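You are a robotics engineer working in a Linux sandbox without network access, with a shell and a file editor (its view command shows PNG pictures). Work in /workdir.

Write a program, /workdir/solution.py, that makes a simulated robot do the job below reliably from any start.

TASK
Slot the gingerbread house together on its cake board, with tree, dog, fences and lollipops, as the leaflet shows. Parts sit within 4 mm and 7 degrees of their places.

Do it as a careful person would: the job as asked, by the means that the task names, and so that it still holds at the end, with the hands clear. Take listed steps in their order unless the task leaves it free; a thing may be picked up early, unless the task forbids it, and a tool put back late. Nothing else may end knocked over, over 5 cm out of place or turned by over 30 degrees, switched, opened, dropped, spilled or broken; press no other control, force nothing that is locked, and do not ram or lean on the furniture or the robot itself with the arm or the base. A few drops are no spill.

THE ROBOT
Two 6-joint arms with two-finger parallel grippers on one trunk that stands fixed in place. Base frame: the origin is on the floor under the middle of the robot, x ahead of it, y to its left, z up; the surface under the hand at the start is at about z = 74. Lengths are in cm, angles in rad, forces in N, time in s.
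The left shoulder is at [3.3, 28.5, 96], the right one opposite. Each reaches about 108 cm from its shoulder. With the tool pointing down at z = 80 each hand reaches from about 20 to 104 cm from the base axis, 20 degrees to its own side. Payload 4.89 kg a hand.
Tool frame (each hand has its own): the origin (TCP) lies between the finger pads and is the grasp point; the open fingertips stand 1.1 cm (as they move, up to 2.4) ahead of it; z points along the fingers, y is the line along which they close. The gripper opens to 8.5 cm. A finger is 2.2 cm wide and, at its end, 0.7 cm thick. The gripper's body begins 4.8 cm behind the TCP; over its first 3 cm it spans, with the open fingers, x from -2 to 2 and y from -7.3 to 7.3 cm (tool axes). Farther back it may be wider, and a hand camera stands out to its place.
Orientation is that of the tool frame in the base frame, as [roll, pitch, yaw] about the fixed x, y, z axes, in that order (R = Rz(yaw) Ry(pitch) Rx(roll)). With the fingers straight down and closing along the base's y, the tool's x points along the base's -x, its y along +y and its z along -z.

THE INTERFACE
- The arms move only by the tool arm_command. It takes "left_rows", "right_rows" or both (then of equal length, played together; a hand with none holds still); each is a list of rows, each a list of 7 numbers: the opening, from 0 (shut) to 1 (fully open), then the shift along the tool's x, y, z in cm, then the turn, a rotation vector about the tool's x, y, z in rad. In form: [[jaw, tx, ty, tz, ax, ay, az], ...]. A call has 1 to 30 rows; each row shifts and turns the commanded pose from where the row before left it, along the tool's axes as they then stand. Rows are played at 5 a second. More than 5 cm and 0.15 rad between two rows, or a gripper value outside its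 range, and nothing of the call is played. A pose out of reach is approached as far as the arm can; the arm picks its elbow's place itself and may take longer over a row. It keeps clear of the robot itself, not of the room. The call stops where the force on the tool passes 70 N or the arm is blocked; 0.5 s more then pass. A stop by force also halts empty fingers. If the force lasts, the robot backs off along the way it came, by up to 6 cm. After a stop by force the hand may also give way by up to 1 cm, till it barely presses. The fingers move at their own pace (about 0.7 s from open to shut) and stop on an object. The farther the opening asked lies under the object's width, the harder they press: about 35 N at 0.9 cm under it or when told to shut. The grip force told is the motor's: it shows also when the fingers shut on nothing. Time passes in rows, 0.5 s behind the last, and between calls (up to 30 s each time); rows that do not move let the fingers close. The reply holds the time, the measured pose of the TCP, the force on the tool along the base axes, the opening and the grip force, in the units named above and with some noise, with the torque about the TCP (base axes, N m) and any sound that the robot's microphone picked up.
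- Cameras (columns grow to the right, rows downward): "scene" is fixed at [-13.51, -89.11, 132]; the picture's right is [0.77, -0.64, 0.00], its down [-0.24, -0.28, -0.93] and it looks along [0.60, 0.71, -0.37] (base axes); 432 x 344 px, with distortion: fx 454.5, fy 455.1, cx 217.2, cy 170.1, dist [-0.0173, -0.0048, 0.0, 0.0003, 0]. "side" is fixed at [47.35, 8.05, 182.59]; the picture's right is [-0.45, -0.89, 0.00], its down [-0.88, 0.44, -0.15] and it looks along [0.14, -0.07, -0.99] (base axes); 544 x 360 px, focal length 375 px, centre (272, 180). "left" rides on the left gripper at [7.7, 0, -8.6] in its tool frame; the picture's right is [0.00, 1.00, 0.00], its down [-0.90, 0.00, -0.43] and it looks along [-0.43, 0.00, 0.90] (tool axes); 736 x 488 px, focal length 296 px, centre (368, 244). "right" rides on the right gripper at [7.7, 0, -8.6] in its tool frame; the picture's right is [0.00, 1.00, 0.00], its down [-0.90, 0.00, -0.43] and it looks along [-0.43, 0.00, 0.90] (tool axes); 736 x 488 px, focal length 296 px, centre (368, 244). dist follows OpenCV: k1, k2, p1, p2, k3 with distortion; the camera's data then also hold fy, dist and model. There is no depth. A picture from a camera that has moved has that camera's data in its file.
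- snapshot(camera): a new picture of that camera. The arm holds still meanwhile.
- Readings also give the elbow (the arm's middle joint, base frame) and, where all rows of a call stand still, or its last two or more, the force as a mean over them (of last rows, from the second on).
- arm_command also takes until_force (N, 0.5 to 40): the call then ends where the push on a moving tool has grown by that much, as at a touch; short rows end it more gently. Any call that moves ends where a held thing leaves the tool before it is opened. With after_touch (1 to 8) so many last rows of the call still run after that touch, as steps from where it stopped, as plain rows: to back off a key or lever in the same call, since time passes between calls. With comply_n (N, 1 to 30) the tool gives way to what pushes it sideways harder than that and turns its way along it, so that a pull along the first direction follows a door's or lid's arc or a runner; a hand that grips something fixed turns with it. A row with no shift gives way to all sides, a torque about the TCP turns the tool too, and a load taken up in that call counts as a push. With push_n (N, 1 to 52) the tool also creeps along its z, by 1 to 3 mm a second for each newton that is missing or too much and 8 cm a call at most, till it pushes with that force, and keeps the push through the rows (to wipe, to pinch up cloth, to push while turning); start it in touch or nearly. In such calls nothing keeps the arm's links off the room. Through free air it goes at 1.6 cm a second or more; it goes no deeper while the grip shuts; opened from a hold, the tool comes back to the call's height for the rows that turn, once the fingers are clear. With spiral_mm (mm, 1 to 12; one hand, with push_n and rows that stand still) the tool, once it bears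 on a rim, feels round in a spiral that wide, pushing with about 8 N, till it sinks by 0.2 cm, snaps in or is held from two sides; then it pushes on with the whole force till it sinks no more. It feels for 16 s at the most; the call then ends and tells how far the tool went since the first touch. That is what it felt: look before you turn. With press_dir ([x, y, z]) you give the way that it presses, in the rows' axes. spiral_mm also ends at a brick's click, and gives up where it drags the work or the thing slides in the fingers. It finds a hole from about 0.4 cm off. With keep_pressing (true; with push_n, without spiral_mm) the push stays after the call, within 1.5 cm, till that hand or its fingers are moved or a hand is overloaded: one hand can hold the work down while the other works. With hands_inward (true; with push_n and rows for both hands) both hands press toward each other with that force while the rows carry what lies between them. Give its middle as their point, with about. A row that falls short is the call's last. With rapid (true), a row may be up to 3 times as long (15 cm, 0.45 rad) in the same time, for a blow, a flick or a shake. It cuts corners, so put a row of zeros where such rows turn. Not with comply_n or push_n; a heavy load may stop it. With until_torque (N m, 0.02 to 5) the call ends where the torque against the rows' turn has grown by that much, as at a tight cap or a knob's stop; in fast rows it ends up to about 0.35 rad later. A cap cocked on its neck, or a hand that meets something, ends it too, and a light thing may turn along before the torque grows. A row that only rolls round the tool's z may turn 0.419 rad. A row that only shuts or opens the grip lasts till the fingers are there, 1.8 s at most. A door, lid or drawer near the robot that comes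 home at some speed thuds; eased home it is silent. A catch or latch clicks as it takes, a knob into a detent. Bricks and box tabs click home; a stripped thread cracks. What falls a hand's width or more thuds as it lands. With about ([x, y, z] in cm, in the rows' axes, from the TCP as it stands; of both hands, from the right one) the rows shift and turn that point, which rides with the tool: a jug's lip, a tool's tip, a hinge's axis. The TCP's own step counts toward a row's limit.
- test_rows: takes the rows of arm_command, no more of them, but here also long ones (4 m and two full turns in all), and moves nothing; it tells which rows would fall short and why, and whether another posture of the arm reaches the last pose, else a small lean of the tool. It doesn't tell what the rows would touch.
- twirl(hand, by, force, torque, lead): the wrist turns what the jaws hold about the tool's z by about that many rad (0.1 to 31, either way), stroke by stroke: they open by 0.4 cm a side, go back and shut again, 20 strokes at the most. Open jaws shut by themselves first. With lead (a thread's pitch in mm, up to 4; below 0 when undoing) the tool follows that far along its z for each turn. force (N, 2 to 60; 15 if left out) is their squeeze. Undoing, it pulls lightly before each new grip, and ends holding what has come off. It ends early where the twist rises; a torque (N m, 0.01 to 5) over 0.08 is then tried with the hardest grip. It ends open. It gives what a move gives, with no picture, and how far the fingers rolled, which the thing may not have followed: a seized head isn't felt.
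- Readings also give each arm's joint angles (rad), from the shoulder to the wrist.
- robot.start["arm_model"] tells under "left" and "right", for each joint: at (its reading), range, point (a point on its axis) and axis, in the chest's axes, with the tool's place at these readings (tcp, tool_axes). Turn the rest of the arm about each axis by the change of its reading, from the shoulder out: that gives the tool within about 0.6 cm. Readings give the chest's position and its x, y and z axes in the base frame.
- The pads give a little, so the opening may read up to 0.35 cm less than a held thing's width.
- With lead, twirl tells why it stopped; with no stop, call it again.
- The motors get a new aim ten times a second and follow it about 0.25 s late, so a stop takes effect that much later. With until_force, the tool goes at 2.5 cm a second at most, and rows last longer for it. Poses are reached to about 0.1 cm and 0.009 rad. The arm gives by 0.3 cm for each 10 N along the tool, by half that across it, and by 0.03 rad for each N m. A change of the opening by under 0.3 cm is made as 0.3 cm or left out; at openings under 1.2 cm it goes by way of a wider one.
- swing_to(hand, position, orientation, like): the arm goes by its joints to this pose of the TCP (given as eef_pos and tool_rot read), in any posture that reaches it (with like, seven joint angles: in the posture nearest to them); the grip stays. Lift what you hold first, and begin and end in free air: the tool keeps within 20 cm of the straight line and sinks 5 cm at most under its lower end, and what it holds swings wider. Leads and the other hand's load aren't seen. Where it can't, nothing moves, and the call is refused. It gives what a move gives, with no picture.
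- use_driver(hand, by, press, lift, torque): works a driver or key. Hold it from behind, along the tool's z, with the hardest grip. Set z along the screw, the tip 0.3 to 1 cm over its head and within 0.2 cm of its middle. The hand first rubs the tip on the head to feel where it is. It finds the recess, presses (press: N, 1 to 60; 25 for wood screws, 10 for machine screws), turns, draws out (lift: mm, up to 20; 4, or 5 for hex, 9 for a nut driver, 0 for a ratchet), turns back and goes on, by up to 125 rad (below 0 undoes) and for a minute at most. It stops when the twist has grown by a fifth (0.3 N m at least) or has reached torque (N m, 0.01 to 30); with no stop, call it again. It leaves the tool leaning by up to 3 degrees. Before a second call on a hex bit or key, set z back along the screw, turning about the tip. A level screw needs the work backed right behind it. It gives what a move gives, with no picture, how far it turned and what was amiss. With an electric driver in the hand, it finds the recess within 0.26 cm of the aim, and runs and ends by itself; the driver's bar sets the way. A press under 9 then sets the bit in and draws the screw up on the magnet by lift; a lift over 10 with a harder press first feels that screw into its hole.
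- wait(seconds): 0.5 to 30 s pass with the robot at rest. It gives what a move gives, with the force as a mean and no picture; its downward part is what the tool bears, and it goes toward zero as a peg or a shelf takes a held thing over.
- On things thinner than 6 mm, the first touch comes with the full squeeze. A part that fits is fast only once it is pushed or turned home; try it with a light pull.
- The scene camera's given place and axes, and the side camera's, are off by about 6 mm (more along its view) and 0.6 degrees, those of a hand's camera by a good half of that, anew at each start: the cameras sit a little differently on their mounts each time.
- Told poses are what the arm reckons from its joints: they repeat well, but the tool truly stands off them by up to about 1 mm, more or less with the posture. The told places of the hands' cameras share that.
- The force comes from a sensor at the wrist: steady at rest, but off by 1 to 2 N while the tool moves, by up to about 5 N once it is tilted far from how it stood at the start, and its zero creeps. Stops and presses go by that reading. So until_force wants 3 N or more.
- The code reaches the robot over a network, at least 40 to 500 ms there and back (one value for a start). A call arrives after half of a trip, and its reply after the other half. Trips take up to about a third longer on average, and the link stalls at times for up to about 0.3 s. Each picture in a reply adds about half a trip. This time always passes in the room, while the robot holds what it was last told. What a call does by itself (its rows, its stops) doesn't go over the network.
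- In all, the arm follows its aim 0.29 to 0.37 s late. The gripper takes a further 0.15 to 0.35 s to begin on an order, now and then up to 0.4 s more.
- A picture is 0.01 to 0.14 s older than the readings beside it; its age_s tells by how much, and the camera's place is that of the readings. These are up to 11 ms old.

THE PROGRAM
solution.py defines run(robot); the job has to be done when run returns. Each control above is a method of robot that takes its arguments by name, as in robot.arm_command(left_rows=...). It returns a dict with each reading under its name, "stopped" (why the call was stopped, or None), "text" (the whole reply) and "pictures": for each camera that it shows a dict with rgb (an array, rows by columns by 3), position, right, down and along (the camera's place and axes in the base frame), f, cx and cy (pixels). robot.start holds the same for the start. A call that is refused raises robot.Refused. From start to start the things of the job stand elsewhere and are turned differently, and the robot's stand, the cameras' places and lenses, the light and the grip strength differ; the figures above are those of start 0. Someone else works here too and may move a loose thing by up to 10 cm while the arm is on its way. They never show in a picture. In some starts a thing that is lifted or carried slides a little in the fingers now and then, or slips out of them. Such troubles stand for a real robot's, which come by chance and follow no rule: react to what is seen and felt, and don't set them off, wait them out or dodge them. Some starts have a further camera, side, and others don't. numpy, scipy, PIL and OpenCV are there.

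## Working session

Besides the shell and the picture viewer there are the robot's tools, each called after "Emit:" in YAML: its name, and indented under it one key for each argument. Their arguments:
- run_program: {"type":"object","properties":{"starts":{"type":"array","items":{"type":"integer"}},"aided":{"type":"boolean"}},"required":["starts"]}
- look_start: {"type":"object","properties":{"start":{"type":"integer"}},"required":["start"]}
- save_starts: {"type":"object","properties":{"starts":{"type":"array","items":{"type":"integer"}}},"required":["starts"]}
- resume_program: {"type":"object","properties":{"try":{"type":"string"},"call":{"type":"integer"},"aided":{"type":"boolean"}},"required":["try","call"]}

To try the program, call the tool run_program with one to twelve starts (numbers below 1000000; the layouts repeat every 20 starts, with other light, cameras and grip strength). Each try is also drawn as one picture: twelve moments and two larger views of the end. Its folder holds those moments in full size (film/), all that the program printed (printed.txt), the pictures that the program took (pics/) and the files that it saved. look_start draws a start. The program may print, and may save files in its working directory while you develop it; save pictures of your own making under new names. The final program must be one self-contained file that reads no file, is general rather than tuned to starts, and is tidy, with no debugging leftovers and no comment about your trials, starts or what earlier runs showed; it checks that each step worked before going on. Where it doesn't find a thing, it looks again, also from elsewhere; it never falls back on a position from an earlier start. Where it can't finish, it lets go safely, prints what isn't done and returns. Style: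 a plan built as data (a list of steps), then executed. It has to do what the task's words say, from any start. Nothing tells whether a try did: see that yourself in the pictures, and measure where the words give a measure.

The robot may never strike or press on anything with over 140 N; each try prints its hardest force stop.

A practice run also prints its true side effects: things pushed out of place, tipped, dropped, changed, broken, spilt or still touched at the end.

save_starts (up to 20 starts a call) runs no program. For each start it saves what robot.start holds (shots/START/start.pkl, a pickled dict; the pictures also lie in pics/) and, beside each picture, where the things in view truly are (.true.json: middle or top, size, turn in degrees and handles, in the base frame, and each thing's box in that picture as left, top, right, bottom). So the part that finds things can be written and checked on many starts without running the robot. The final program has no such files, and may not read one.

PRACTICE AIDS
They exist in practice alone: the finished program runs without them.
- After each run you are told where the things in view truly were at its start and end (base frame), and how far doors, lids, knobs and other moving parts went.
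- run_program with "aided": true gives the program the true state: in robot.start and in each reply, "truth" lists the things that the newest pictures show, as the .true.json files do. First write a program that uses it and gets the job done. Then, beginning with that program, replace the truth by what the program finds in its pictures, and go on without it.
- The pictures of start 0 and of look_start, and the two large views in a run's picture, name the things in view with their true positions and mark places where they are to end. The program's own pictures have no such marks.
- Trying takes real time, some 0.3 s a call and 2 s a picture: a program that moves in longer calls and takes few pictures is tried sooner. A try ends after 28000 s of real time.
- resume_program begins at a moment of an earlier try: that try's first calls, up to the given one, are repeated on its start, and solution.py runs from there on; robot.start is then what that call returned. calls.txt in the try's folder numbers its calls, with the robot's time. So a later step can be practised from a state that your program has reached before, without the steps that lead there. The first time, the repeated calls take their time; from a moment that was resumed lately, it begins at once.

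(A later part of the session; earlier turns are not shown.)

View /workdir/pics/sides.png

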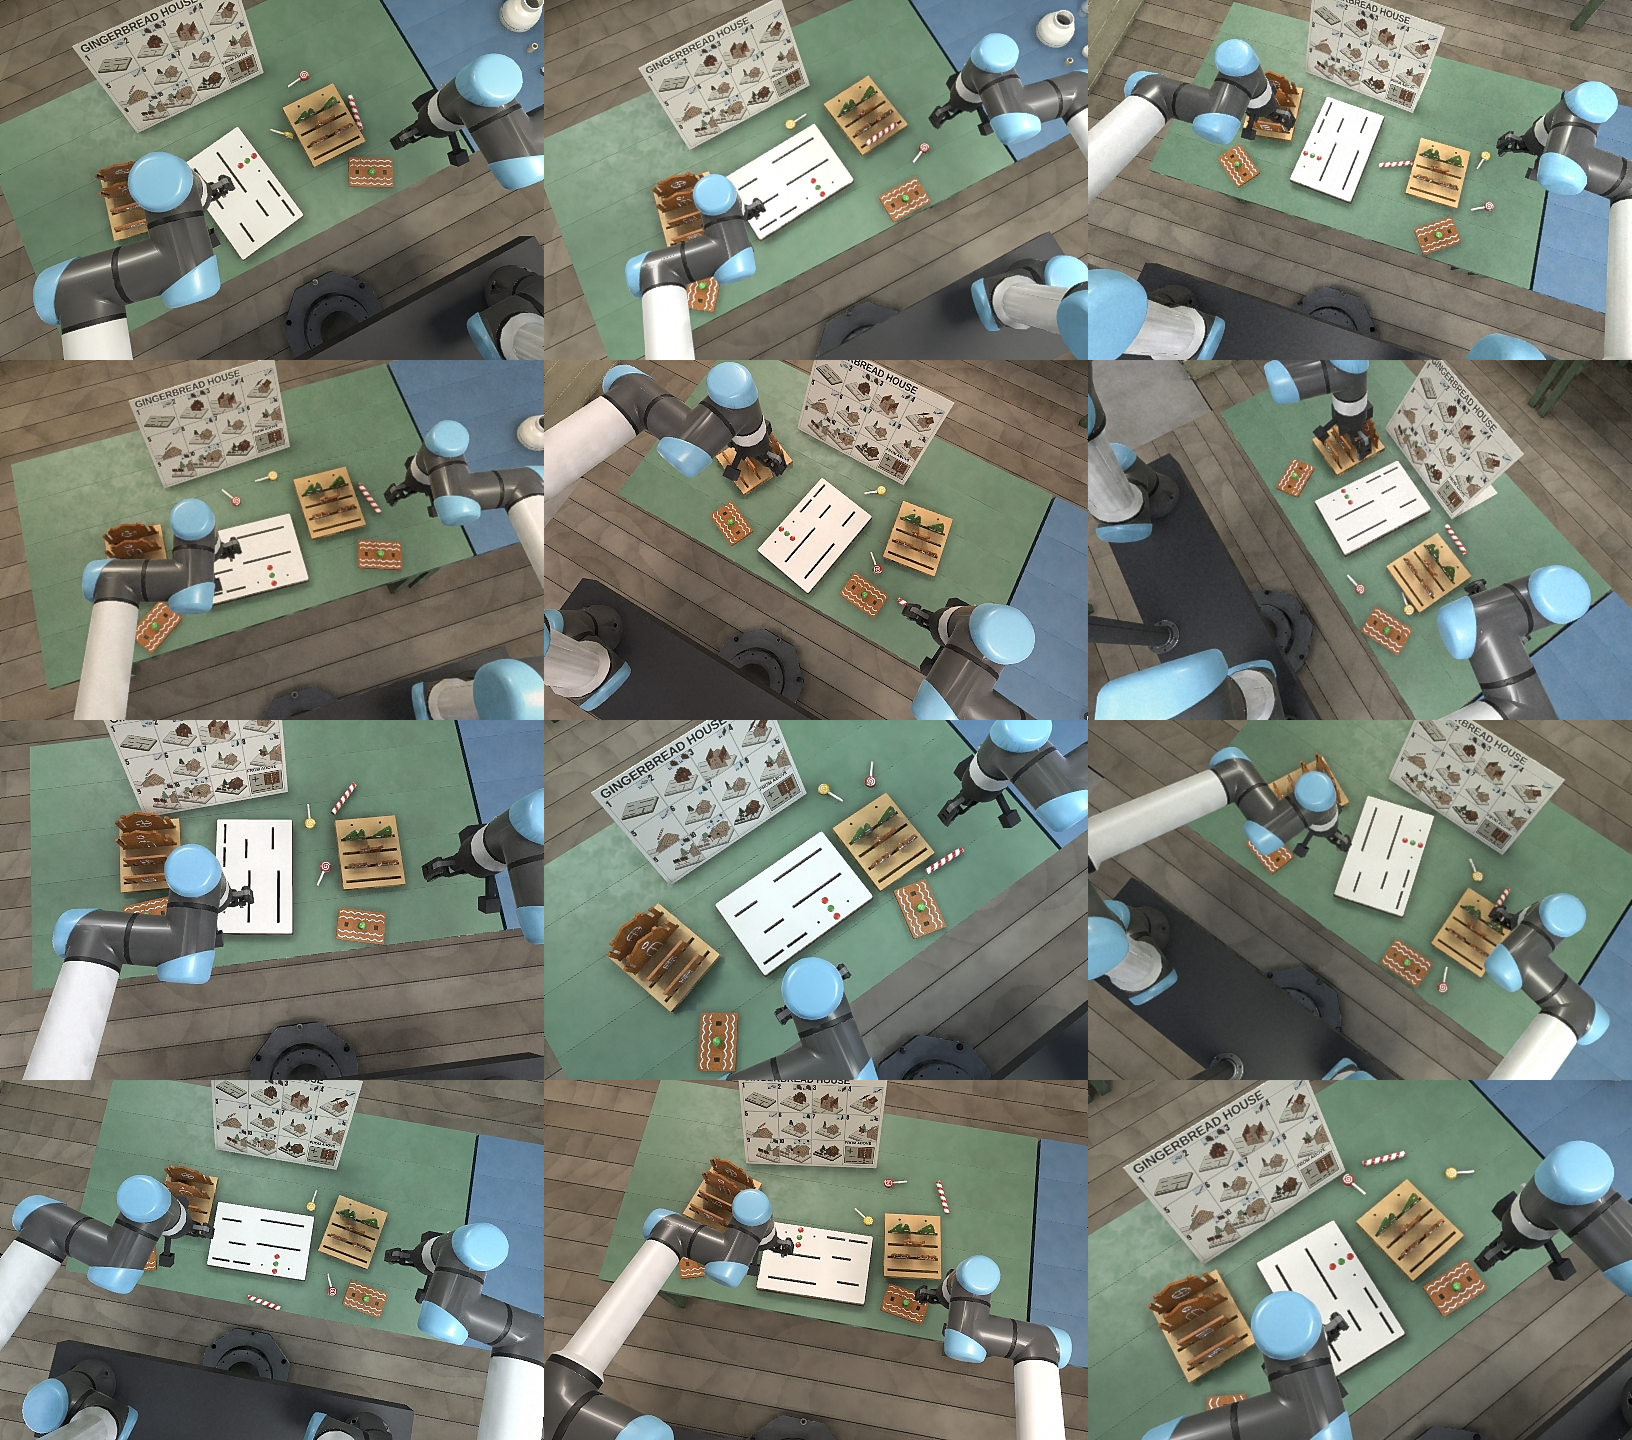

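```bash
cd /workdir; cat > base.py <<'E'
import numpy as np, cv2
from scipy.spatial.transform import Rotation as Rot
def rpy2R(r): return Rot.from_euler('xyz', r).as_matrix()
def R2rpy(R): return Rot.from_matrix(R).as_euler('xyz')
def rv(v): return Rot.from_rotvec(v).as_matrix()
def Rz(a): return rv([0,0,a])
def Ry(a): return rv([0,a,0])
def Rx(a): return rv([a,0,0])
DOWN=np.diag([-1.,1.,-1.])
CAMP=np.array([7.7,0,-8.6]); CAMA=np.array([-0.4305,0,0.9026])
class Bot:
    def __init__(s,robot):
        s.r=robot; s.last=robot.start; s.jaw={'left':1.,'right':1.}
    def pose(s,h): return np.array(s.last[h+'_eef_pos']), rpy2R(s.last[h+'_tool_rot'])
    def rows(s,h,p,R,jaw=None,step=4.,ang=.13,frm=None):
        p0,R0=frm or s.pose(h)
        if jaw is not None: s.jaw[h]=jaw
        w=Rot.from_matrix(R0.T@R).as_rotvec()
        n=int(max(1,np.ceil(np.linalg.norm(p-p0)/step),np.ceil(np.linalg.norm(w)/ang)))
        out=[]
        for i in range(n):
            Ri=R0@rv(w*i/n)
            out.append([s.jaw[h],*(Ri.T@(np.array(p)-p0)/n),*(w/n)])
        return [[float(x) for x in r] for r in out]
    def move(s,h,p,R,jaw=None,step=4.,**k):
        rows=s.rows(h,np.array(p,float),R,jaw,step)
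        for i in range(0,len(rows),30):
            s.last=s.r.arm_command(**{h+'_rows':rows[i:i+30]},**k)
        return s.last
    def snap(s,c):
        r=s.r.snapshot(camera=c); return r
E
cat > solution.py <<'E'
import sys,os; sys.path.insert(0,'/workdir')
print(os.getcwd(), os.listdir('.'))
E
cat base.py >> solution.py
cat >> solution.py <<'E'
def run(robot):
    b=Bot(robot)
    print(robot.start.get('truth'))
    R=Ry(-np.radians(35))@DOWN
    r=b.move('left',[80,12,100],R); print(r['text']); print(list(r), list(r['pictures']))
    r=b.snap('left'); print(r['text']); print(list(r))
    for y in (22,12,2):
        for x,z in((88,96),(86,86)):
            b.move('left',[x,y,z],R); print(b.pose('left')); b.snap('left')
E
```

```text
(no output)
```

Emit:
run_program:
  starts: [0]
  aided: true

```text
start 0: the program ran to its end; ended at 11 s after 14 calls; force stops 0; side effects: none; picture: runs/003_start0/film.png
truly, at the start (base frame, cm): cake board middle [63.7, 10.2, 75.3], turned 9.0 degrees; window gable middle [82.9, 36.2, 81.1], turned -101.0 degrees; door gable middle [78.0, 37.2, 81.1], turned -101.0 degrees; gingerbread wall middle [68.2, 39.0, 78.0], turned -101.0 degrees; gingerbread wall middle [73.1, 38.1, 78.0], turned -101.0 degrees; roof panel middle [50.4, 34.9, 75.3], turned -167.0 degrees; roof panel middle [51.8, -26.2, 75.3], turned 152.0 degrees; peppermint stick middle [69.6, -30.9, 74.7], turned -101.0 degrees; forked tree half middle [74.5, -16.6, 78.7], turned -90.0 degrees; pointed tree half middle [74.5, -24.4, 79.2], turned -90.0 degrees; gingerbread dog middle [70.5, -20.3, 77.8], turned -90.0 degrees; gingerbread fence middle [66.5, -16.6, 76.7], turned -90.0 degrees; gingerbread fence middle [66.5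, -24.4, 76.7], turned -90.0 degrees; red lollipop middle [86.7, -20.6, 74.5], turned 9.0 degrees; yellow lollipop middle [73.9, -8.4, 75.0], turned 42.0 degrees; biscuit rack middle [70.5, -20.5, 75.0], turned -90.0 degrees
truly, at the end (base frame, cm): cake board middle [63.7, 10.2, 75.3], turned 9.0 degrees; window gable middle [82.9, 36.2, 81.1], turned -101.0 degrees; door gable middle [78.0, 37.2, 81.1], turned -101.0 degrees; gingerbread wall middle [68.2, 39.0, 78.0], turned -101.0 degrees; gingerbread wall middle [73.1, 38.1, 78.0], turned -101.0 degrees; roof panel middle [50.4, 34.9, 75.3], turned -167.0 degrees; roof panel middle [51.8, -26.2, 75.3], turned 152.0 degrees; peppermint stick middle [69.6, -30.9, 74.7], turned -101.0 degrees; forked tree half middle [74.5, -16.6, 78.7], turned -90.0 degrees; pointed tree half middle [74.5, -24.4, 79.2], turned -90.0 degrees; gingerbread dog middle [70.5, -20.3, 77.8], turned -90.0 degrees; gingerbread fence middle [66.5, -16.6, 76.7], turned -90.0 degrees; gingerbread fence middle [66.5, -24.4, 76.7], turned -90.0 degrees; red lollipop middle [86.7, -20.6, 74.5], turned 9.0 degrees; yellow lollipop middle [73.9, -8.4, 75.0], turned 42.0 degrees; leaflet middle [103.2, 8.7, 87.3], turned -90.0 degrees
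5.0], 'size': [17.0, 20.0, 2.0], 'yaw': -90.0, 'tilt': 0, 'foot_top_z': [74.0, 76.0]}]
time: 1.9
left_eef_pos: [79.97, 11.97, 100.05]
left_tool_rot: [3.138, 0.606, -3.142]
left_contact_force: [1.0, 0.1, -0.4]
left_wrist_torque: [-0.01, 0.07, -0.02]
left_grip_width: 8.51
left_grasp_force: 0.0
left_joint angles: [0.264, 0.56, 0.0, 1.477, 2.625, 1.723, 0.218]
left_elbow: [27.61, 35.43, 132.0]
right_eef_pos: [53.28, -29.61, 104.0]
right_tool_rot: [3.142, 0.0, -3.141]
right_contact_force: [0.0, -0.9, 0.5]
right_wrist_torque: [0.11, 0.01, -0.01]
right_grip_width: 8.51
right_grasp_force: 0.1
right_joint angles: [-0.021, -0.019, 0.0, 1.855, 1.836, 1.571, -0.021]
right_elbow: [5.21, -41.3, 138.5]
left joints allow a turn about the tool's z of: [3.142, -2.793]
chest position: [-0.01, 0.01, 96.0]
chest axes: [[1.0, 0.0, 0.0001], [0.0, 1.0, 0.0], [-0.0001, 0.0, 1.0]]
['stopped', 'text', 'time', 'left_eef_pos', 'left_tool_rot', 'left_contact_force', 'left_wrist_torque', 'left_grip_width', 'left_grasp_force', 'left_joint angles', 'left_elbow', 'right_eef_pos', 'right_tool_rot', 'right_contact_force', 'right_wrist_torque', 'right_grip_width', 'right_grasp_force', 'right_joint angles', 'right_elbow', "left joints allow a turn about the tool's z of", 'chest position', 'chest axes', 'truth', 'pictures'] []
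taken
['stopped', 'text', 'taken', 'truth', 'pictures']
(array([88.04, 22.08, 95.97]), array([[-0.8190661 , -0.00138418,  0.57369748],
       [-0.00376171,  0.99998855, -0.00295787],
       [-0.57368682, -0.00458078, -0.81906193]]))
(array([85.96, 21.94, 86.02]), array([[-0.81500881,  0.00651097,  0.57941198],
       [ 0.00700326,  0.99997452, -0.00138603],
       [-0.57940624,  0.00292815, -0.81503364]]))
(array([88.2 , 12.04, 95.97]), array([[-8.20211825e-01, -2.53746530e-03,  5.72054301e-01],
       [-3.76697527e-03,  9.99992439e-01, -9.65418040e-04],
       [-5.72047526e-01, -2.94676170e-03, -8.20215182e-01]]))
(array([85.94, 12.11, 86.  ]), array([[-0.81906193, -0.00467895,  0.57368603],
       [-0.00458078,  0.9999882 ,  0.00161578],
       [-0.57368682, -0.0013045 , -0.8190737 ]]))
(array([87.99,  1.92, 95.95]), array([[-8.21927620e-01,  2.68549707e-03,  5.69585617e-01],
       [ 2.95291392e-03,  9.99995537e-01, -4.53669422e-04],
       [-5.69584294e-01,  1.30905387e-03, -8.21931882e-01]]))
(array([86.03,  1.99, 86.05]), array([[-0.81848286,  0.00280506,  0.5745241 ],
       [ 0.00539605,  0.99998151,  0.00280506],
       [-0.57450561,  0.00539605, -0.81848286]]))
```

```bash
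cd /workdir; ls -R runs/003_start0; head -c 600 runs/003_start0/printed.txt; echo; cat runs/003_start0/calls.txt; cat runs/003_start0/pics/*002*left.json; grep -h -o '{"name": "leaflet[^}]*}' runs/003_start0/pics/*.true.json | head -2
```

```text
runs/003_start0:
calls.txt
film
film.png
pics
printed.txt
solution.py

runs/003_start0/film:
00_0s.png
01_0s.png
02_0s.png
03_6s.png
04_6s.png
05_6s.png
06_6s.png
07_6s.png
08_6s.png
09_11s.png
10_11s.png
11_11s.png

runs/003_start0/pics:
000_left.json
000_left.png
000_right.json
000_right.png
000_scene.json
000_scene.png
000_side.json
000_side.png
002_left.json
002_left.png
004_left.json
004_left.png
006_left.json
006_left.png
009_left.json
009_left.png
011_left.json
011_left.png
013_left.json
013_left.png
015_left.json
015_left.png
/workdir/runs/003_start0 ['.link', 'solution.py', 'printed.txt', 'pics']
[{'name': 'cake board', 'centre': [63.7, 10.2, 75.3], 'size': [32.6, 21.6, 2.6], 'yaw': 9.0, 'tilt': 0, 'foot_top_z': [74.0, 76.6]}, {'name': 'window gable', 'centre': [82.9, 36.2, 81.1], 'size': [14.4, 0.7, 13.2], 'yaw': -101.0, 'tilt': 0, 'foot_top_z': [74.5, 87.7]}, {'name': 'door gable', 'centre': [78.0, 37.2, 81.1], 'size': [14.4, 0.7, 13.2], 'yaw': -101.0, 'tilt': 0, 'foot_top_z': [74.5, 87.7]}, {'name': 'gingerbread wall', 'centre': [68.2, 39.0, 78.0], 'size': [11.4, 0.7, 7.0], 'yaw': -101.0, 'tilt': 0, 'foot_top_z
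1 1.9 s arm_command
2 1.9 s snapshot
3 3.4 s arm_command
4 3.5 s snapshot
5 4.8 s arm_command
6 4.8 s snapshot
7 6.3 s arm_command
8 6.3 s snapshot
9 7.6 s arm_command
10 7.7 s snapshot
11 9.2 s arm_command
12 9.2 s snapshot
13 10.5 s arm_command
14 10.5 s snapshot
{"position": [68.76, 11.96, 102.65], "right": [-0.001, 1.0, 0.0023], "down": [0.4958, -0.0015, 0.8684], "along": [0.8684, 0.002, -0.4958], "f": 295.7, "cx": 368.0, "cy": 244.0, "age_s": 0.113}grep: runs/003_start0/pics/*.true.json: No such file or directory
```

View /workdir/runs/003_start0/film.png

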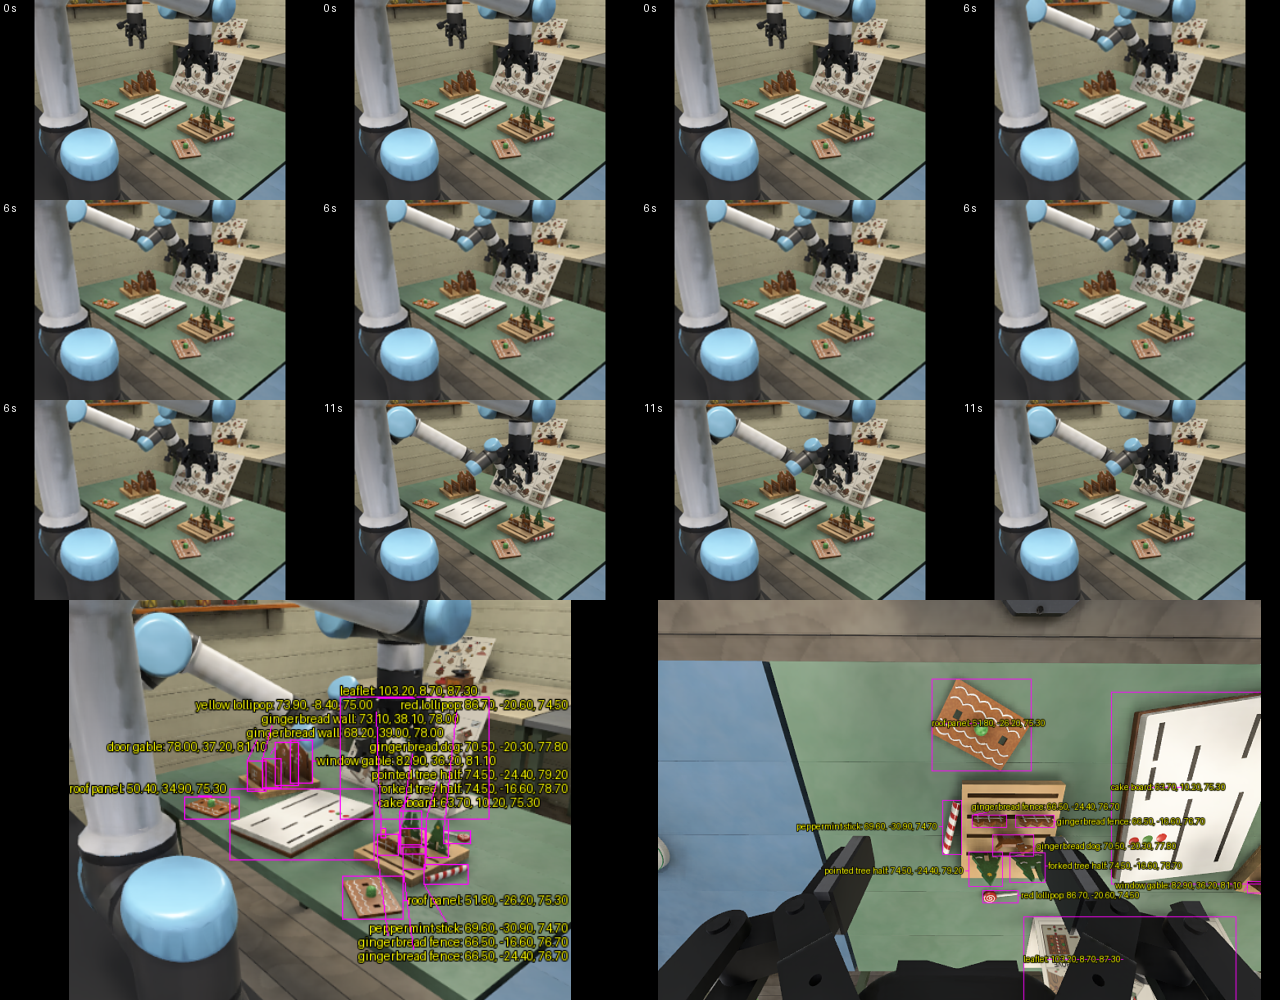

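```bash
cd /workdir; python3 - <<'E'
from PIL import Image
ims=[Image.open(f'runs/003_start0/pics/{k:03d}_left.png').rotate(180) for k in (4,9,13,6,11,15)]
W=Image.new('RGB',(736*3,488*2))
for k in range(6): W.paste(ims[k],((k%3)*736,(k//3)*488))
W.save('pics/a.png')
E
```

```text
(no output)
```

View /workdir/pics/a.png

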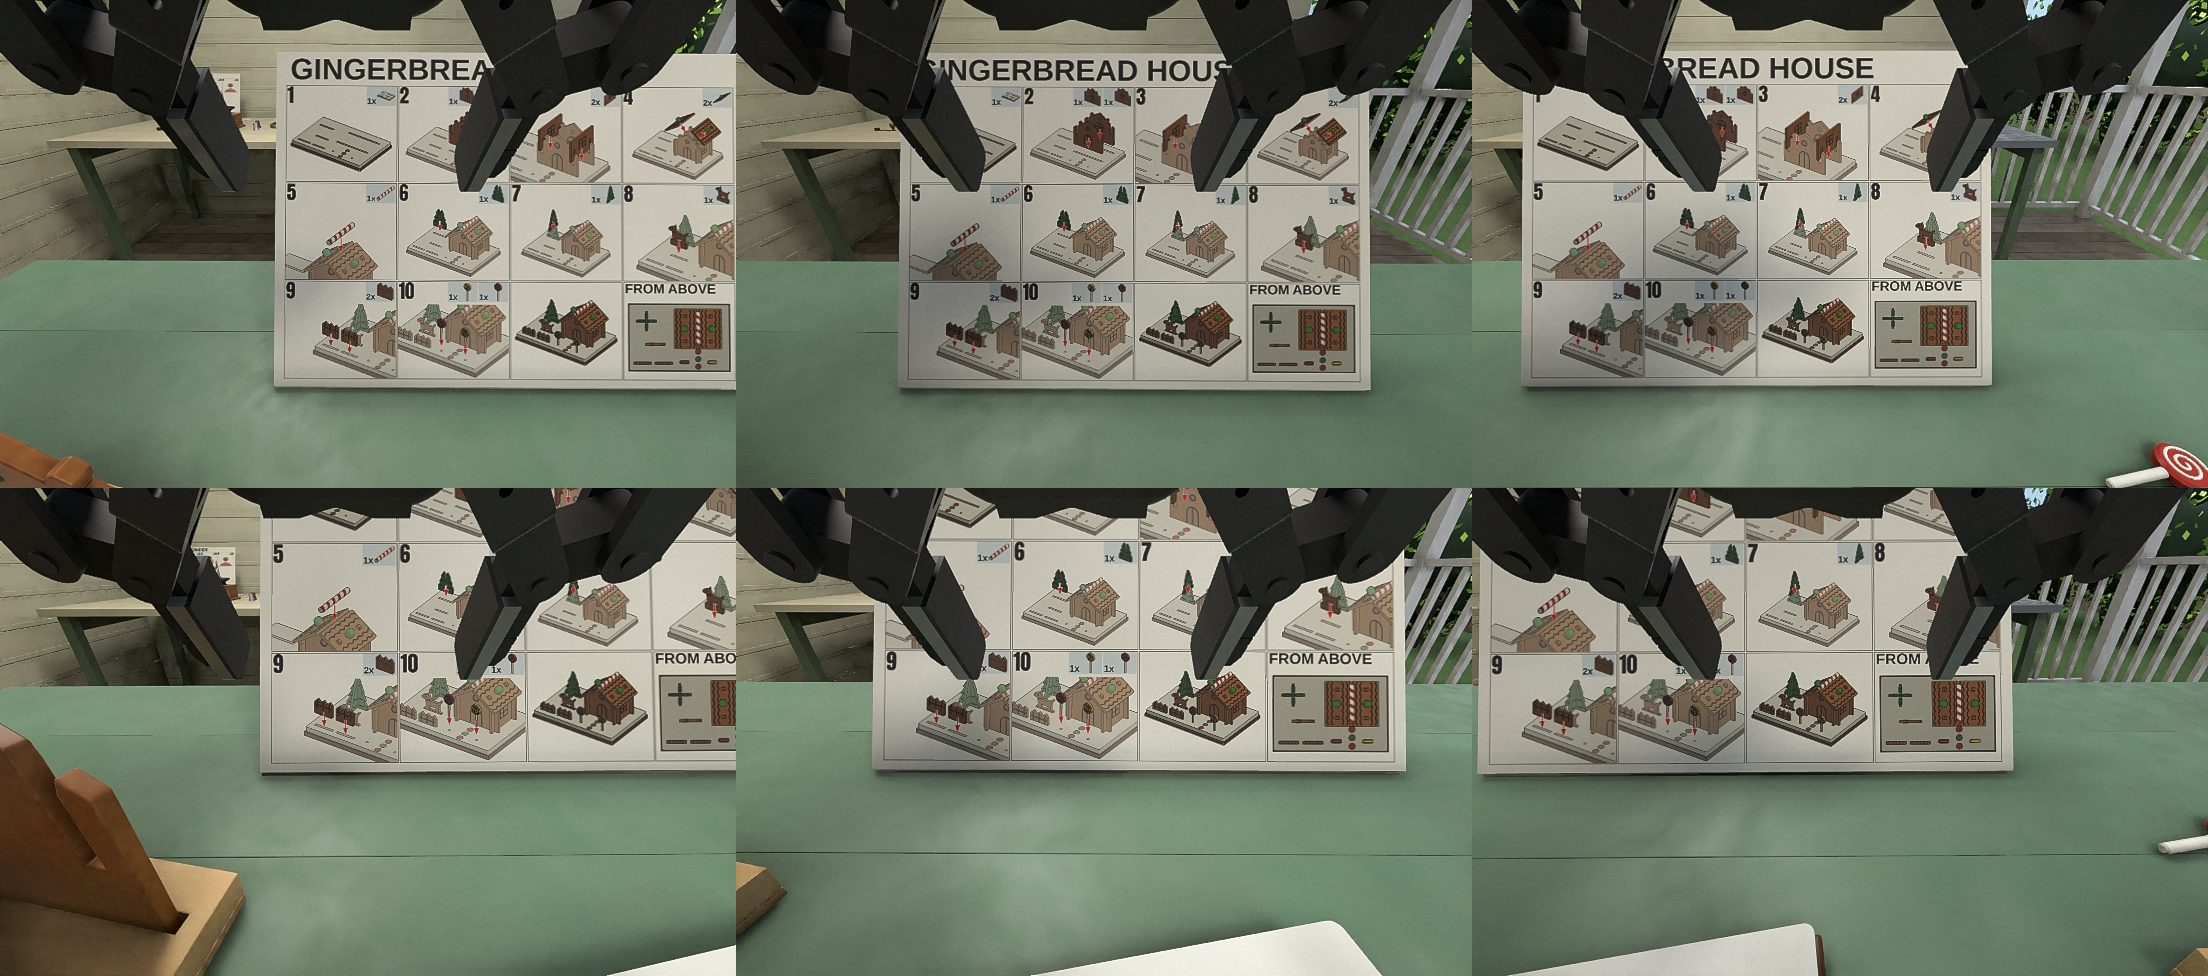

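```bash
cd /workdir; cat >> base.py <<'E'
def look_pose(target,dist,az,el,flip=False):
    """Tool pose whose camera looks at target from azimuth az (direction of view), el below the horizon."""
    a=np.array([np.cos(az)*np.cos(el),np.sin(az)*np.cos(el),-np.sin(el)])
    y=np.array([-np.sin(az),np.cos(az),0.])
    if flip: y=-y
    d=np.cross(a,y)
    C=np.stack([y,d,a],1)
    Ct=np.stack([[0,1,0],[-0.9026,0,-0.4305],CAMA],1)
    R=C@Ct.T
    u,_,vt=np.linalg.svd(R); R=u@vt
    return np.array(target)-a*dist-R@CAMP,R
E
cp base.py solution.py; cat >> solution.py <<'E'
def run(robot):
    b=Bot(robot)
    D=np.radians
    b.move('right',[45,-45,105],DOWN)
    c=np.array([103.2,8.7,87.3]); up=np.array([np.sin(D(30)),0,np.cos(D(30))])
    b.move('left',[80,12,100],Ry(-D(35))@DOWN)
    for v,ys in ((10,(14,4.7,-4.7,-14)),(1,(-14,-4.7,4.7,14)),(-6,(14,4.7,-4.7,-14))):
        for y in ys:
            p,R=look_pose(c+up*v+[0,y,0],15.5,0,D(30))
            b.move('left',p,R,jaw=1); b.snap('left')
    print([t for t in b.last['truth'] if t['name']=='leaflet'])
    b.move('left',[70,10,100],DOWN)
    for az in (0,90,-90):
        for t in ((56,9),(64,10),(72,11)):
            p,R=look_pose([*t,76],22,D(az),D(80))
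            b.move('left',p,R); b.snap('left')
E
```

```text
(no output)
```

Emit:
run_program:
  starts: [0]
  aided: true

```text
start 0: the program ran to its end; ended at 40 s after 45 calls; force stops 0; side effects: none; picture: runs/004_start0/film.png
truly, at the start (base frame, cm): cake board middle [63.7, 10.2, 75.3], turned 9.0 degrees; window gable middle [82.9, 36.2, 81.1], turned -101.0 degrees; door gable middle [78.0, 37.2, 81.1], turned -101.0 degrees; gingerbread wall middle [68.2, 39.0, 78.0], turned -101.0 degrees; gingerbread wall middle [73.1, 38.1, 78.0], turned -101.0 degrees; roof panel middle [50.4, 34.9, 75.3], turned -167.0 degrees; roof panel middle [51.8, -26.2, 75.3], turned 152.0 degrees; peppermint stick middle [69.6, -30.9, 74.7], turned -101.0 degrees; forked tree half middle [74.5, -16.6, 78.7], turned -90.0 degrees; pointed tree half middle [74.5, -24.4, 79.2], turned -90.0 degrees; gingerbread dog middle [70.5, -20.3, 77.8], turned -90.0 degrees; gingerbread fence middle [66.5, -16.6, 76.7], turned -90.0 degrees; gingerbread fence middle [66.5, -24.4, 76.7], turned -90.0 degrees; red lollipop middle [86.7, -20.6, 74.5], turned 9.0 degrees; yellow lollipop middle [73.9, -8.4, 75.0], turned 42.0 degrees; biscuit rack middle [70.5, -20.5, 75.0], turned -90.0 degrees
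truly, at the end (base frame, cm): cake board middle [63.7, 10.2, 75.3], turned 9.0 degrees; window gable middle [82.9, 36.2, 81.1], turned -101.0 degrees; door gable middle [78.0, 37.2, 81.1], turned -101.0 degrees; gingerbread wall middle [68.2, 39.0, 78.0], turned -101.0 degrees; gingerbread wall middle [73.1, 38.1, 78.0], turned -101.0 degrees; roof panel middle [50.4, 34.9, 75.3], turned -167.0 degrees; roof panel middle [51.8, -26.2, 75.3], turned 152.0 degrees; peppermint stick middle [69.6, -30.9, 74.7], turned -101.0 degrees; forked tree half middle [74.5, -16.6, 78.7], turned -90.0 degrees; pointed tree half middle [74.5, -24.4, 79.2], turned -90.0 degrees; gingerbread dog middle [70.5, -20.3, 77.8], turned -90.0 degrees; gingerbread fence middle [66.5, -16.6, 76.7], turned -90.0 degrees; gingerbread fence middle [66.5, -24.4, 76.7], turned -90.0 degrees; red lollipop middle [86.7, -20.6, 74.5], turned 9.0 degrees; yellow lollipop middle [73.9, -8.4, 75.0], turned 42.0 degrees; biscuit rack middle [75.5, 37.6, 75.0], turned -101.0 degrees
[{'name': 'leaflet', 'centre': [103.2, 8.7, 87.3], 'size': [42.0, 19.3, 26.5], 'yaw': -90.0, 'tilt': 0, 'foot_top_z': [74.0, 100.5]}]
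```

```bash
cd /workdir; ls runs/004_start0/pics | grep png | tr '\n' ' '; cat > mont.py <<'E'
import sys
from PIL import Image
def mont(files,out,cols=3,rot=0,crop=None,scale=1):
    ims=[Image.open(f).convert('RGB') if isinstance(f,str) else Image.fromarray(f) for f in files]
    if rot: ims=[i.rotate(rot) for i in ims]
    if crop: ims=[i.crop(crop) for i in ims]
    if scale!=1: ims=[i.resize((int(i.width*scale),int(i.height*scale)),Image.LANCZOS) for i in ims]
    w=max(i.width for i in ims); h=max(i.height for i in ims)
    W=Image.new('RGB',(w*min(cols,len(ims)),h*((len(ims)+cols-1)//cols)))
    for k,i in enumerate(ims): W.paste(i,((k%cols)*w,(k//cols)*h))
    W.save(out)
E
python3 - <<'E'
import glob
from mont import mont
f=sorted(glob.glob('runs/004_start0/pics/*left.png'))[1:]
o=f[0:4]+f[4:8][::-1]+f[8:12]
mont(o,'pics/a.png',4,180,(235,100,505,390),1.7)
E
```

```text
000_left.png 000_right.png 000_scene.png 000_side.png 005_left.png 007_left.png 009_left.png 011_left.png 013_left.png 016_left.png 018_left.png 020_left.png 022_left.png 025_left.png 027_left.png 029_left.png 033_left.png 035_left.png 038_left.png 040_left.png 042_left.png 045_left.png 047_left.png 049_left.png 051_left.png 
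```

View /workdir/pics/a.png

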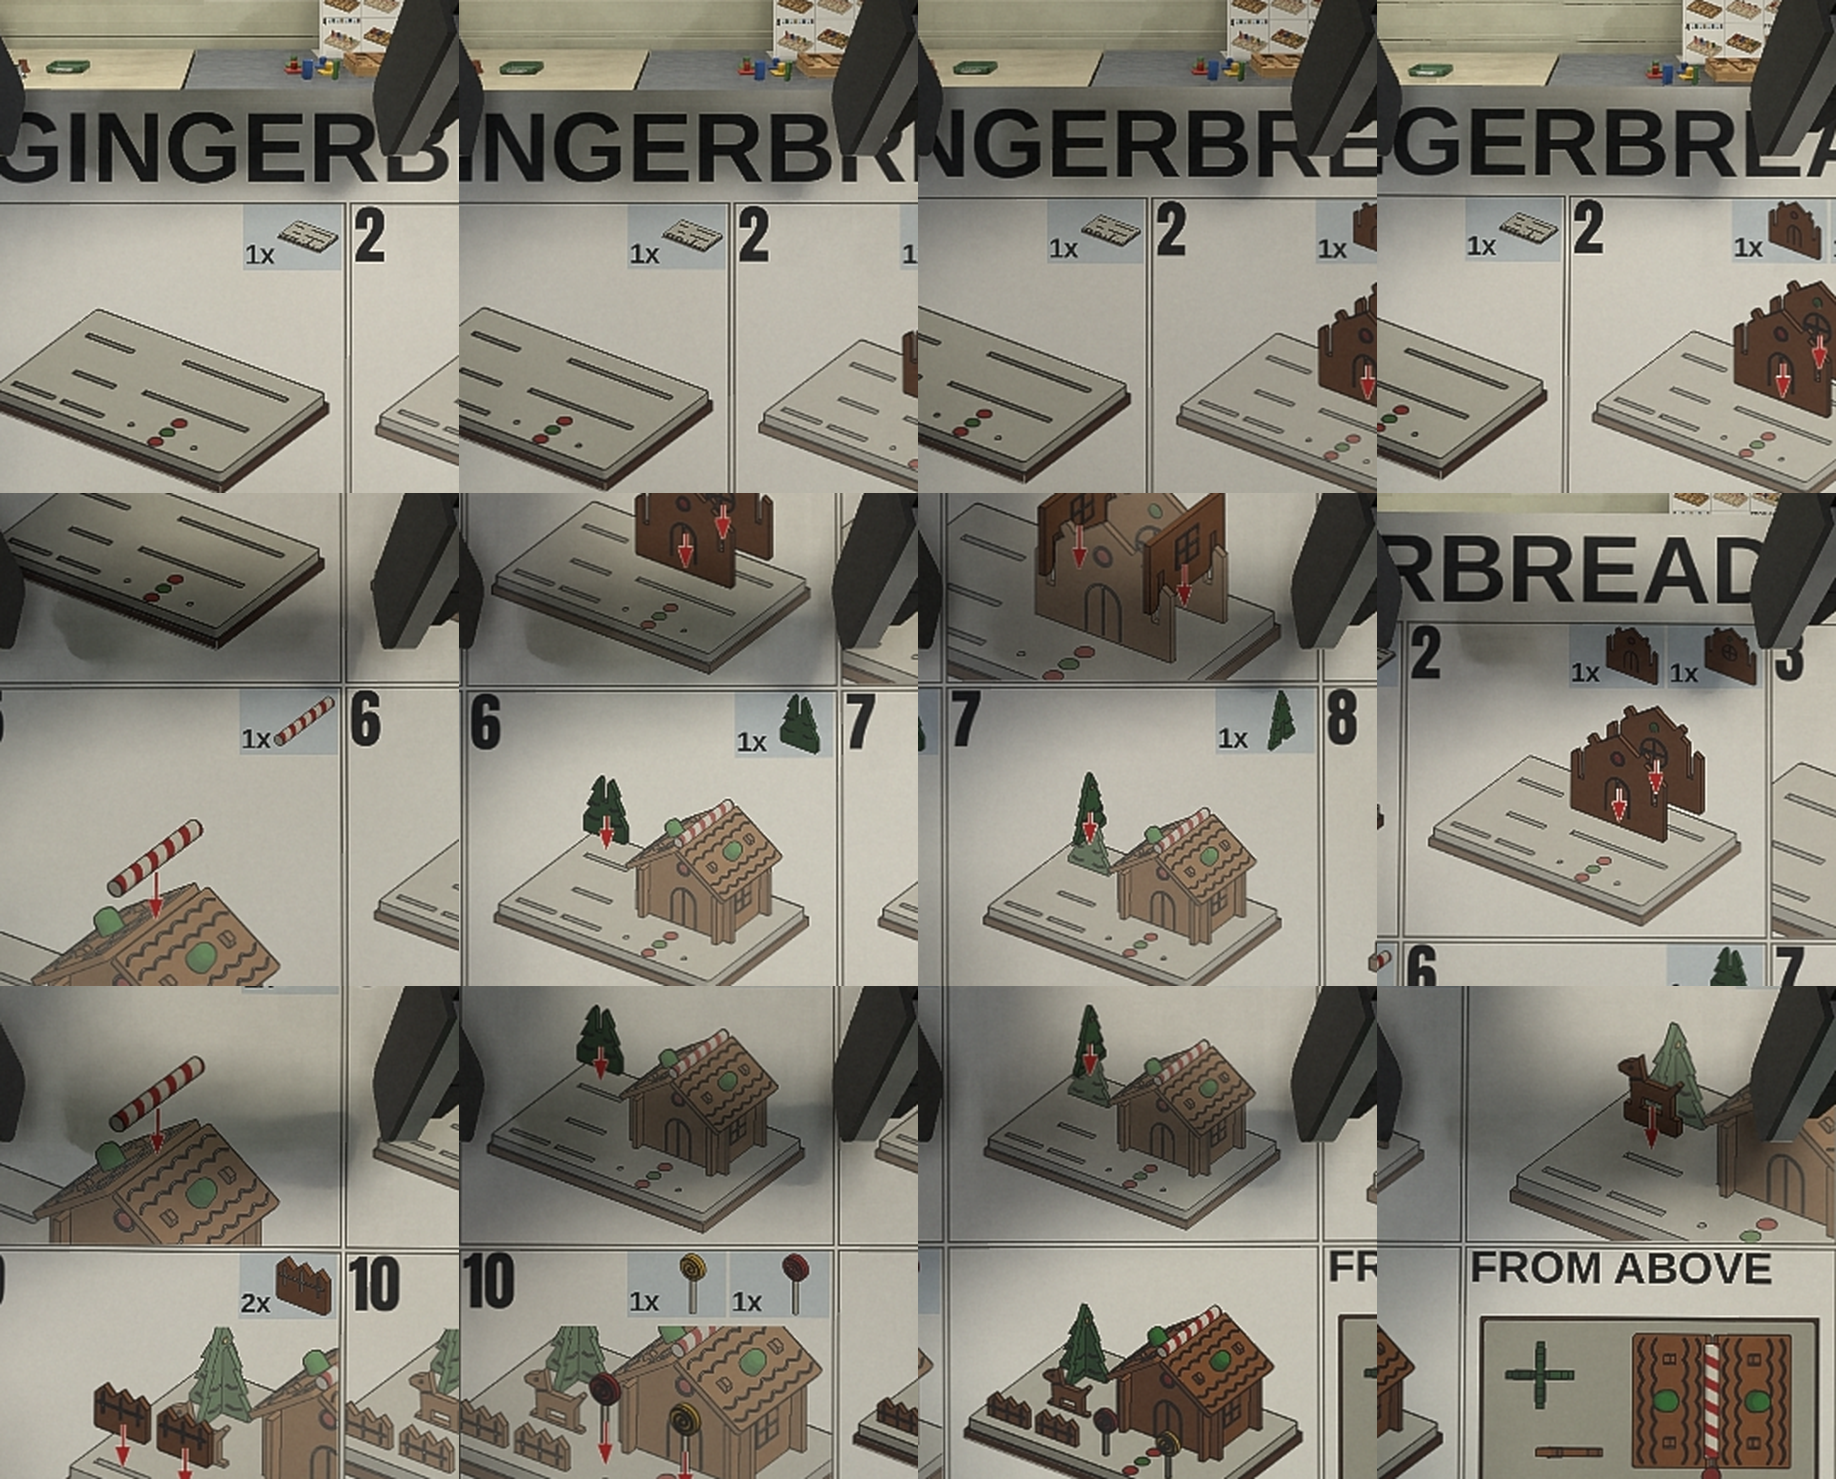

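```bash
cd /workdir; python3 - <<'E'
import glob
from mont import mont
f=sorted(glob.glob('runs/004_start0/pics/*left.png'))[1:]
mont([f[13],f[14],f[16],f[19]],'pics/a.png',2,0,None,1.2)
E
cat runs/004_start0/calls.txt | head -30 | tr '\n' ';'; for k in 005 007 009 011 013; do cat runs/004_start0/pics/${k}_left.json; echo; done
```

```text
1 1.7 s arm_command;2 3.7 s arm_command;3 6.2 s arm_command;4 6.3 s snapshot;5 7.2 s arm_command;6 7.2 s snapshot;7 8.1 s arm_command;8 8.1 s snapshot;9 9.0 s arm_command;10 9.1 s snapshot;11 10.1 s arm_command;12 10.2 s snapshot;13 11.9 s arm_command;14 11.9 s snapshot;15 13.3 s arm_command;16 13.4 s snapshot;17 14.7 s arm_command;18 14.7 s snapshot;19 15.8 s arm_command;20 15.8 s snapshot;21 17.3 s arm_command;22 17.3 s snapshot;23 18.7 s arm_command;24 18.7 s snapshot;25 20.9 s arm_command;26 20.9 s snapshot;27 24.4 s arm_command;28 26.9 s arm_command;29 26.9 s snapshot;30 28.2 s arm_command;{"position": [94.77, 22.72, 103.64], "right": [0.0008, 1.0, 0.0001], "down": [0.4951, -0.0005, 0.8688], "along": [0.8688, -0.0007, -0.4951], "f": 295.7, "cx": 368.0, "cy": 244.0, "age_s": 0.118}
{"position": [94.68, 20.62, 103.57], "right": [0.0006, 1.0, -0.0001], "down": [0.4948, -0.0002, 0.8689], "along": [0.8689, -0.0007, -0.4948], "f": 295.7, "cx": 368.0, "cy": 244.0, "age_s": 0.119}
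{"position": [94.41, 19.59, 103.57], "right": [0.0032, 1.0, -0.0012], "down": [0.494, -0.0005, 0.8695], "along": [0.8695, -0.0034, -0.494], "f": 295.7, "cx": 368.0, "cy": 244.0, "age_s": 0.11}
{"position": [94.27, 18.49, 103.5], "right": [0.0028, 1.0, -0.0072], "down": [0.4878, 0.005, 0.8729], "along": [0.8729, -0.006, -0.4878], "f": 295.7, "cx": 368.0, "cy": 244.0, "age_s": 0.112}
{"position": [93.32, 14.05, 101.91], "right": [0.0028, 1.0, -0.0068], "down": [0.4881, 0.0045, 0.8728], "along": [0.8728, -0.0059, -0.4881], "f": 295.7, "cx": 368.0, "cy": 244.0, "age_s": 0.137}
```

View /workdir/pics/a.png

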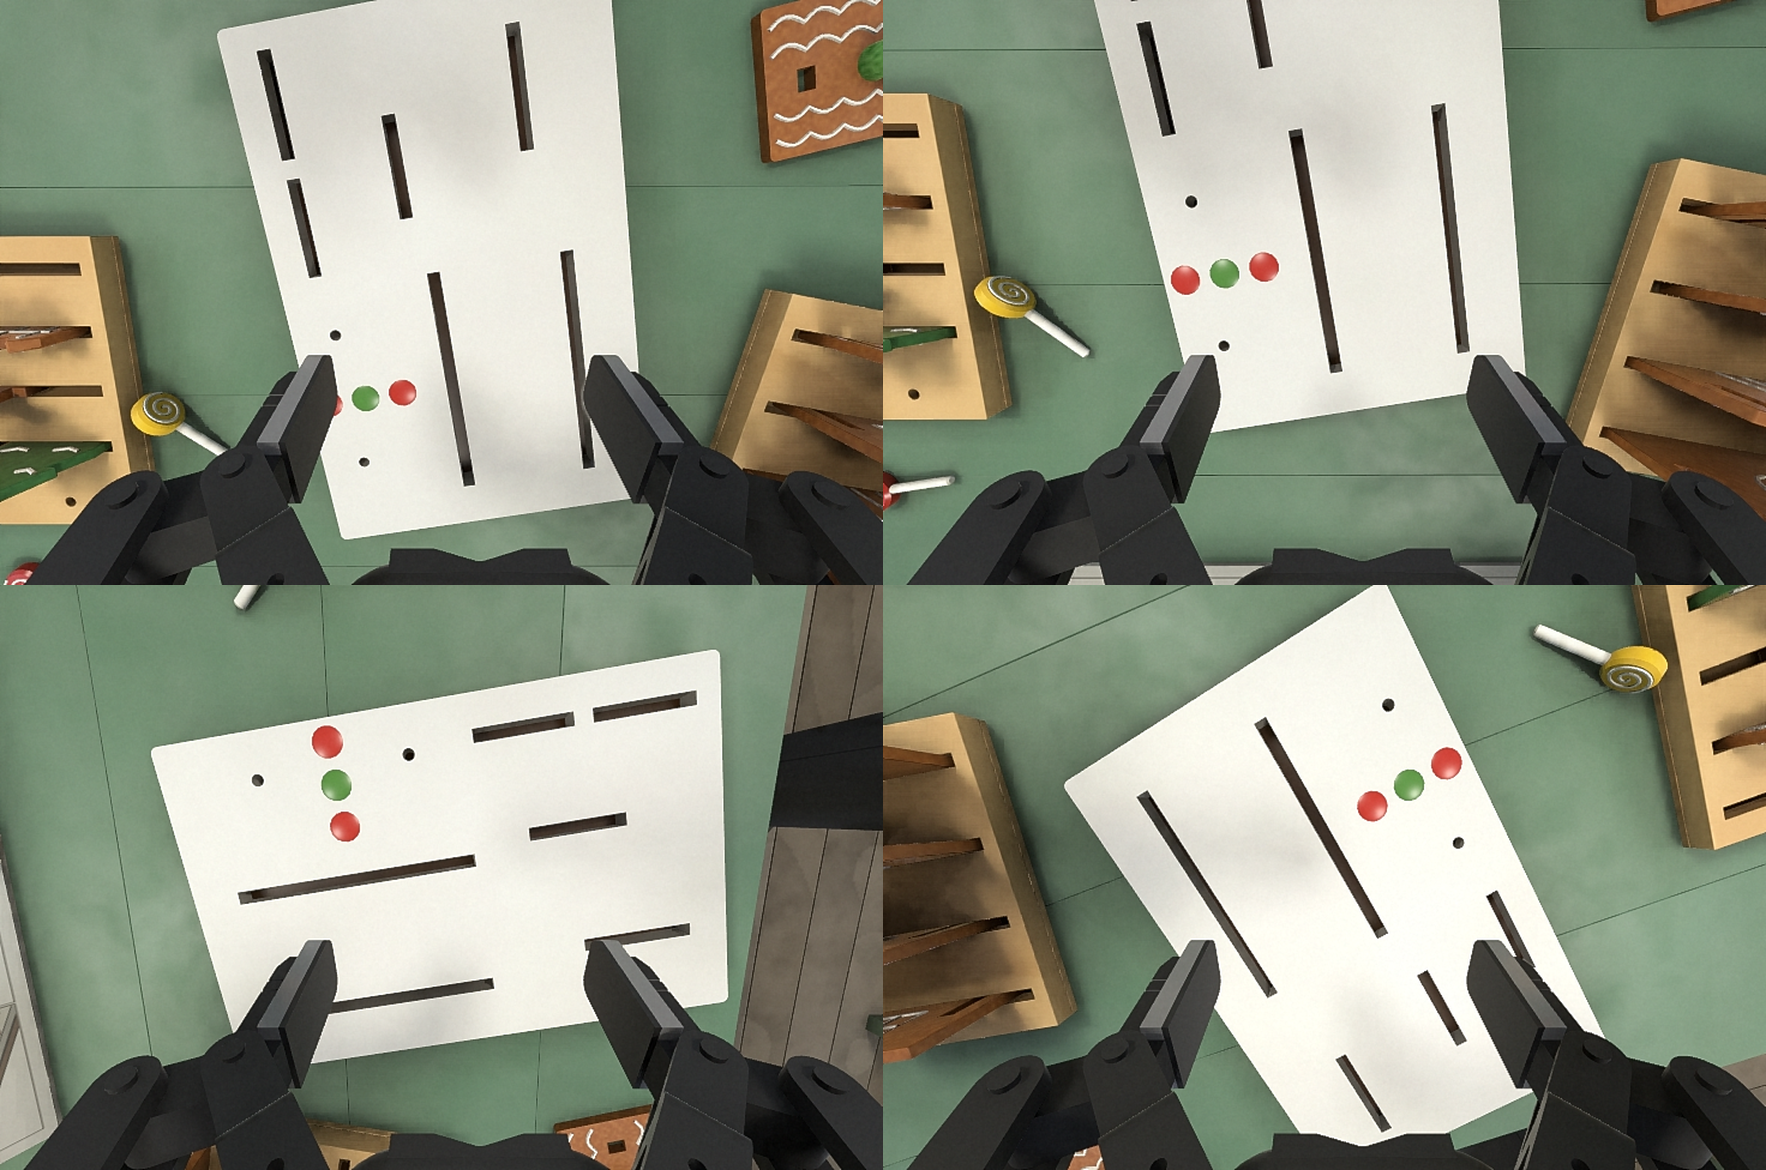

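```bash
cd /workdir; cat > dev.py <<'E'
import numpy as np, cv2, json, glob
from PIL import Image
from base import *
from mont import mont
def load(f):
    c=json.load(open(f[:-4]+'.json')); c={k:(np.array(v) if isinstance(v,list) else v) for k,v in c.items()}
    c['rgb']=np.array(Image.open(f).convert('RGB')); return c
def camR(c):
    M=np.stack([c['right'],c['down'],c['along']],1); u,_,vt=np.linalg.svd(M); return u@vt
def proj(c,P):
    q=(P-c['position'])@camR(c); return q[...,:2]/q[...,2:]*c['f']+[c['cx'],c['cy']]
def rectify(c,O,U,V,ur,vr,s):
    u=np.arange(ur[0],ur[1],1/s); v=np.arange(vr[1],vr[0],-1/s)
    P=np.array(O)+u[None,:,None]*np.array(U)+v[:,None,None]*np.array(V)
    m=(proj(c,P)-0.5).astype(np.float32)
    return cv2.remap(c['rgb'],m[...,0],m[...,1],cv2.INTER_CUBIC)
def grid(im,ur,vr,s,step=1):
    im=im.copy(); ov=im.copy()
    for u in np.arange(np.ceil(ur[0]),ur[1],step):
        x=int(round((u-ur[0])*s)); cv2.line(ov,(x,0),(x,im.shape[0]),(0,255,255),1)
        cv2.putText(im,f'{u:g}',(x+2,12),0,.4,(255,255,0),1);cv2.putText(ov,f'{u:g}',(x+2,12),0,.4,(255,255,0),1)
    for v in np.arange(np.ceil(vr[0]),vr[1],step):
        y=int(round((vr[1]-v)*s)); cv2.line(ov,(0,y),(im.shape[1],y),(0,255,255),1)
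        cv2.putText(im,f'{v:g}',(0,y-2),0,.4,(255,255,0),1);cv2.putText(ov,f'{v:g}',(0,y-2),0,.4,(255,255,0),1)
    return cv2.addWeighted(im,.65,ov,.35,0)
E
python3 - <<'E'
from dev import *
f=sorted(glob.glob('runs/004_start0/pics/*left.png'))[1:]
R=Rz(np.radians(9)); o=[]
for k in (16,):
    c=load(f[k]); o.append(grid(rectify(c,[63.7,10.2,76.4],R[:,0],R[:,1],(-18,18),(-12,12),45),(-18,18),(-12,12),45))
mont(o,'pics/a.png',1)
E
```

```text
(no output)
```

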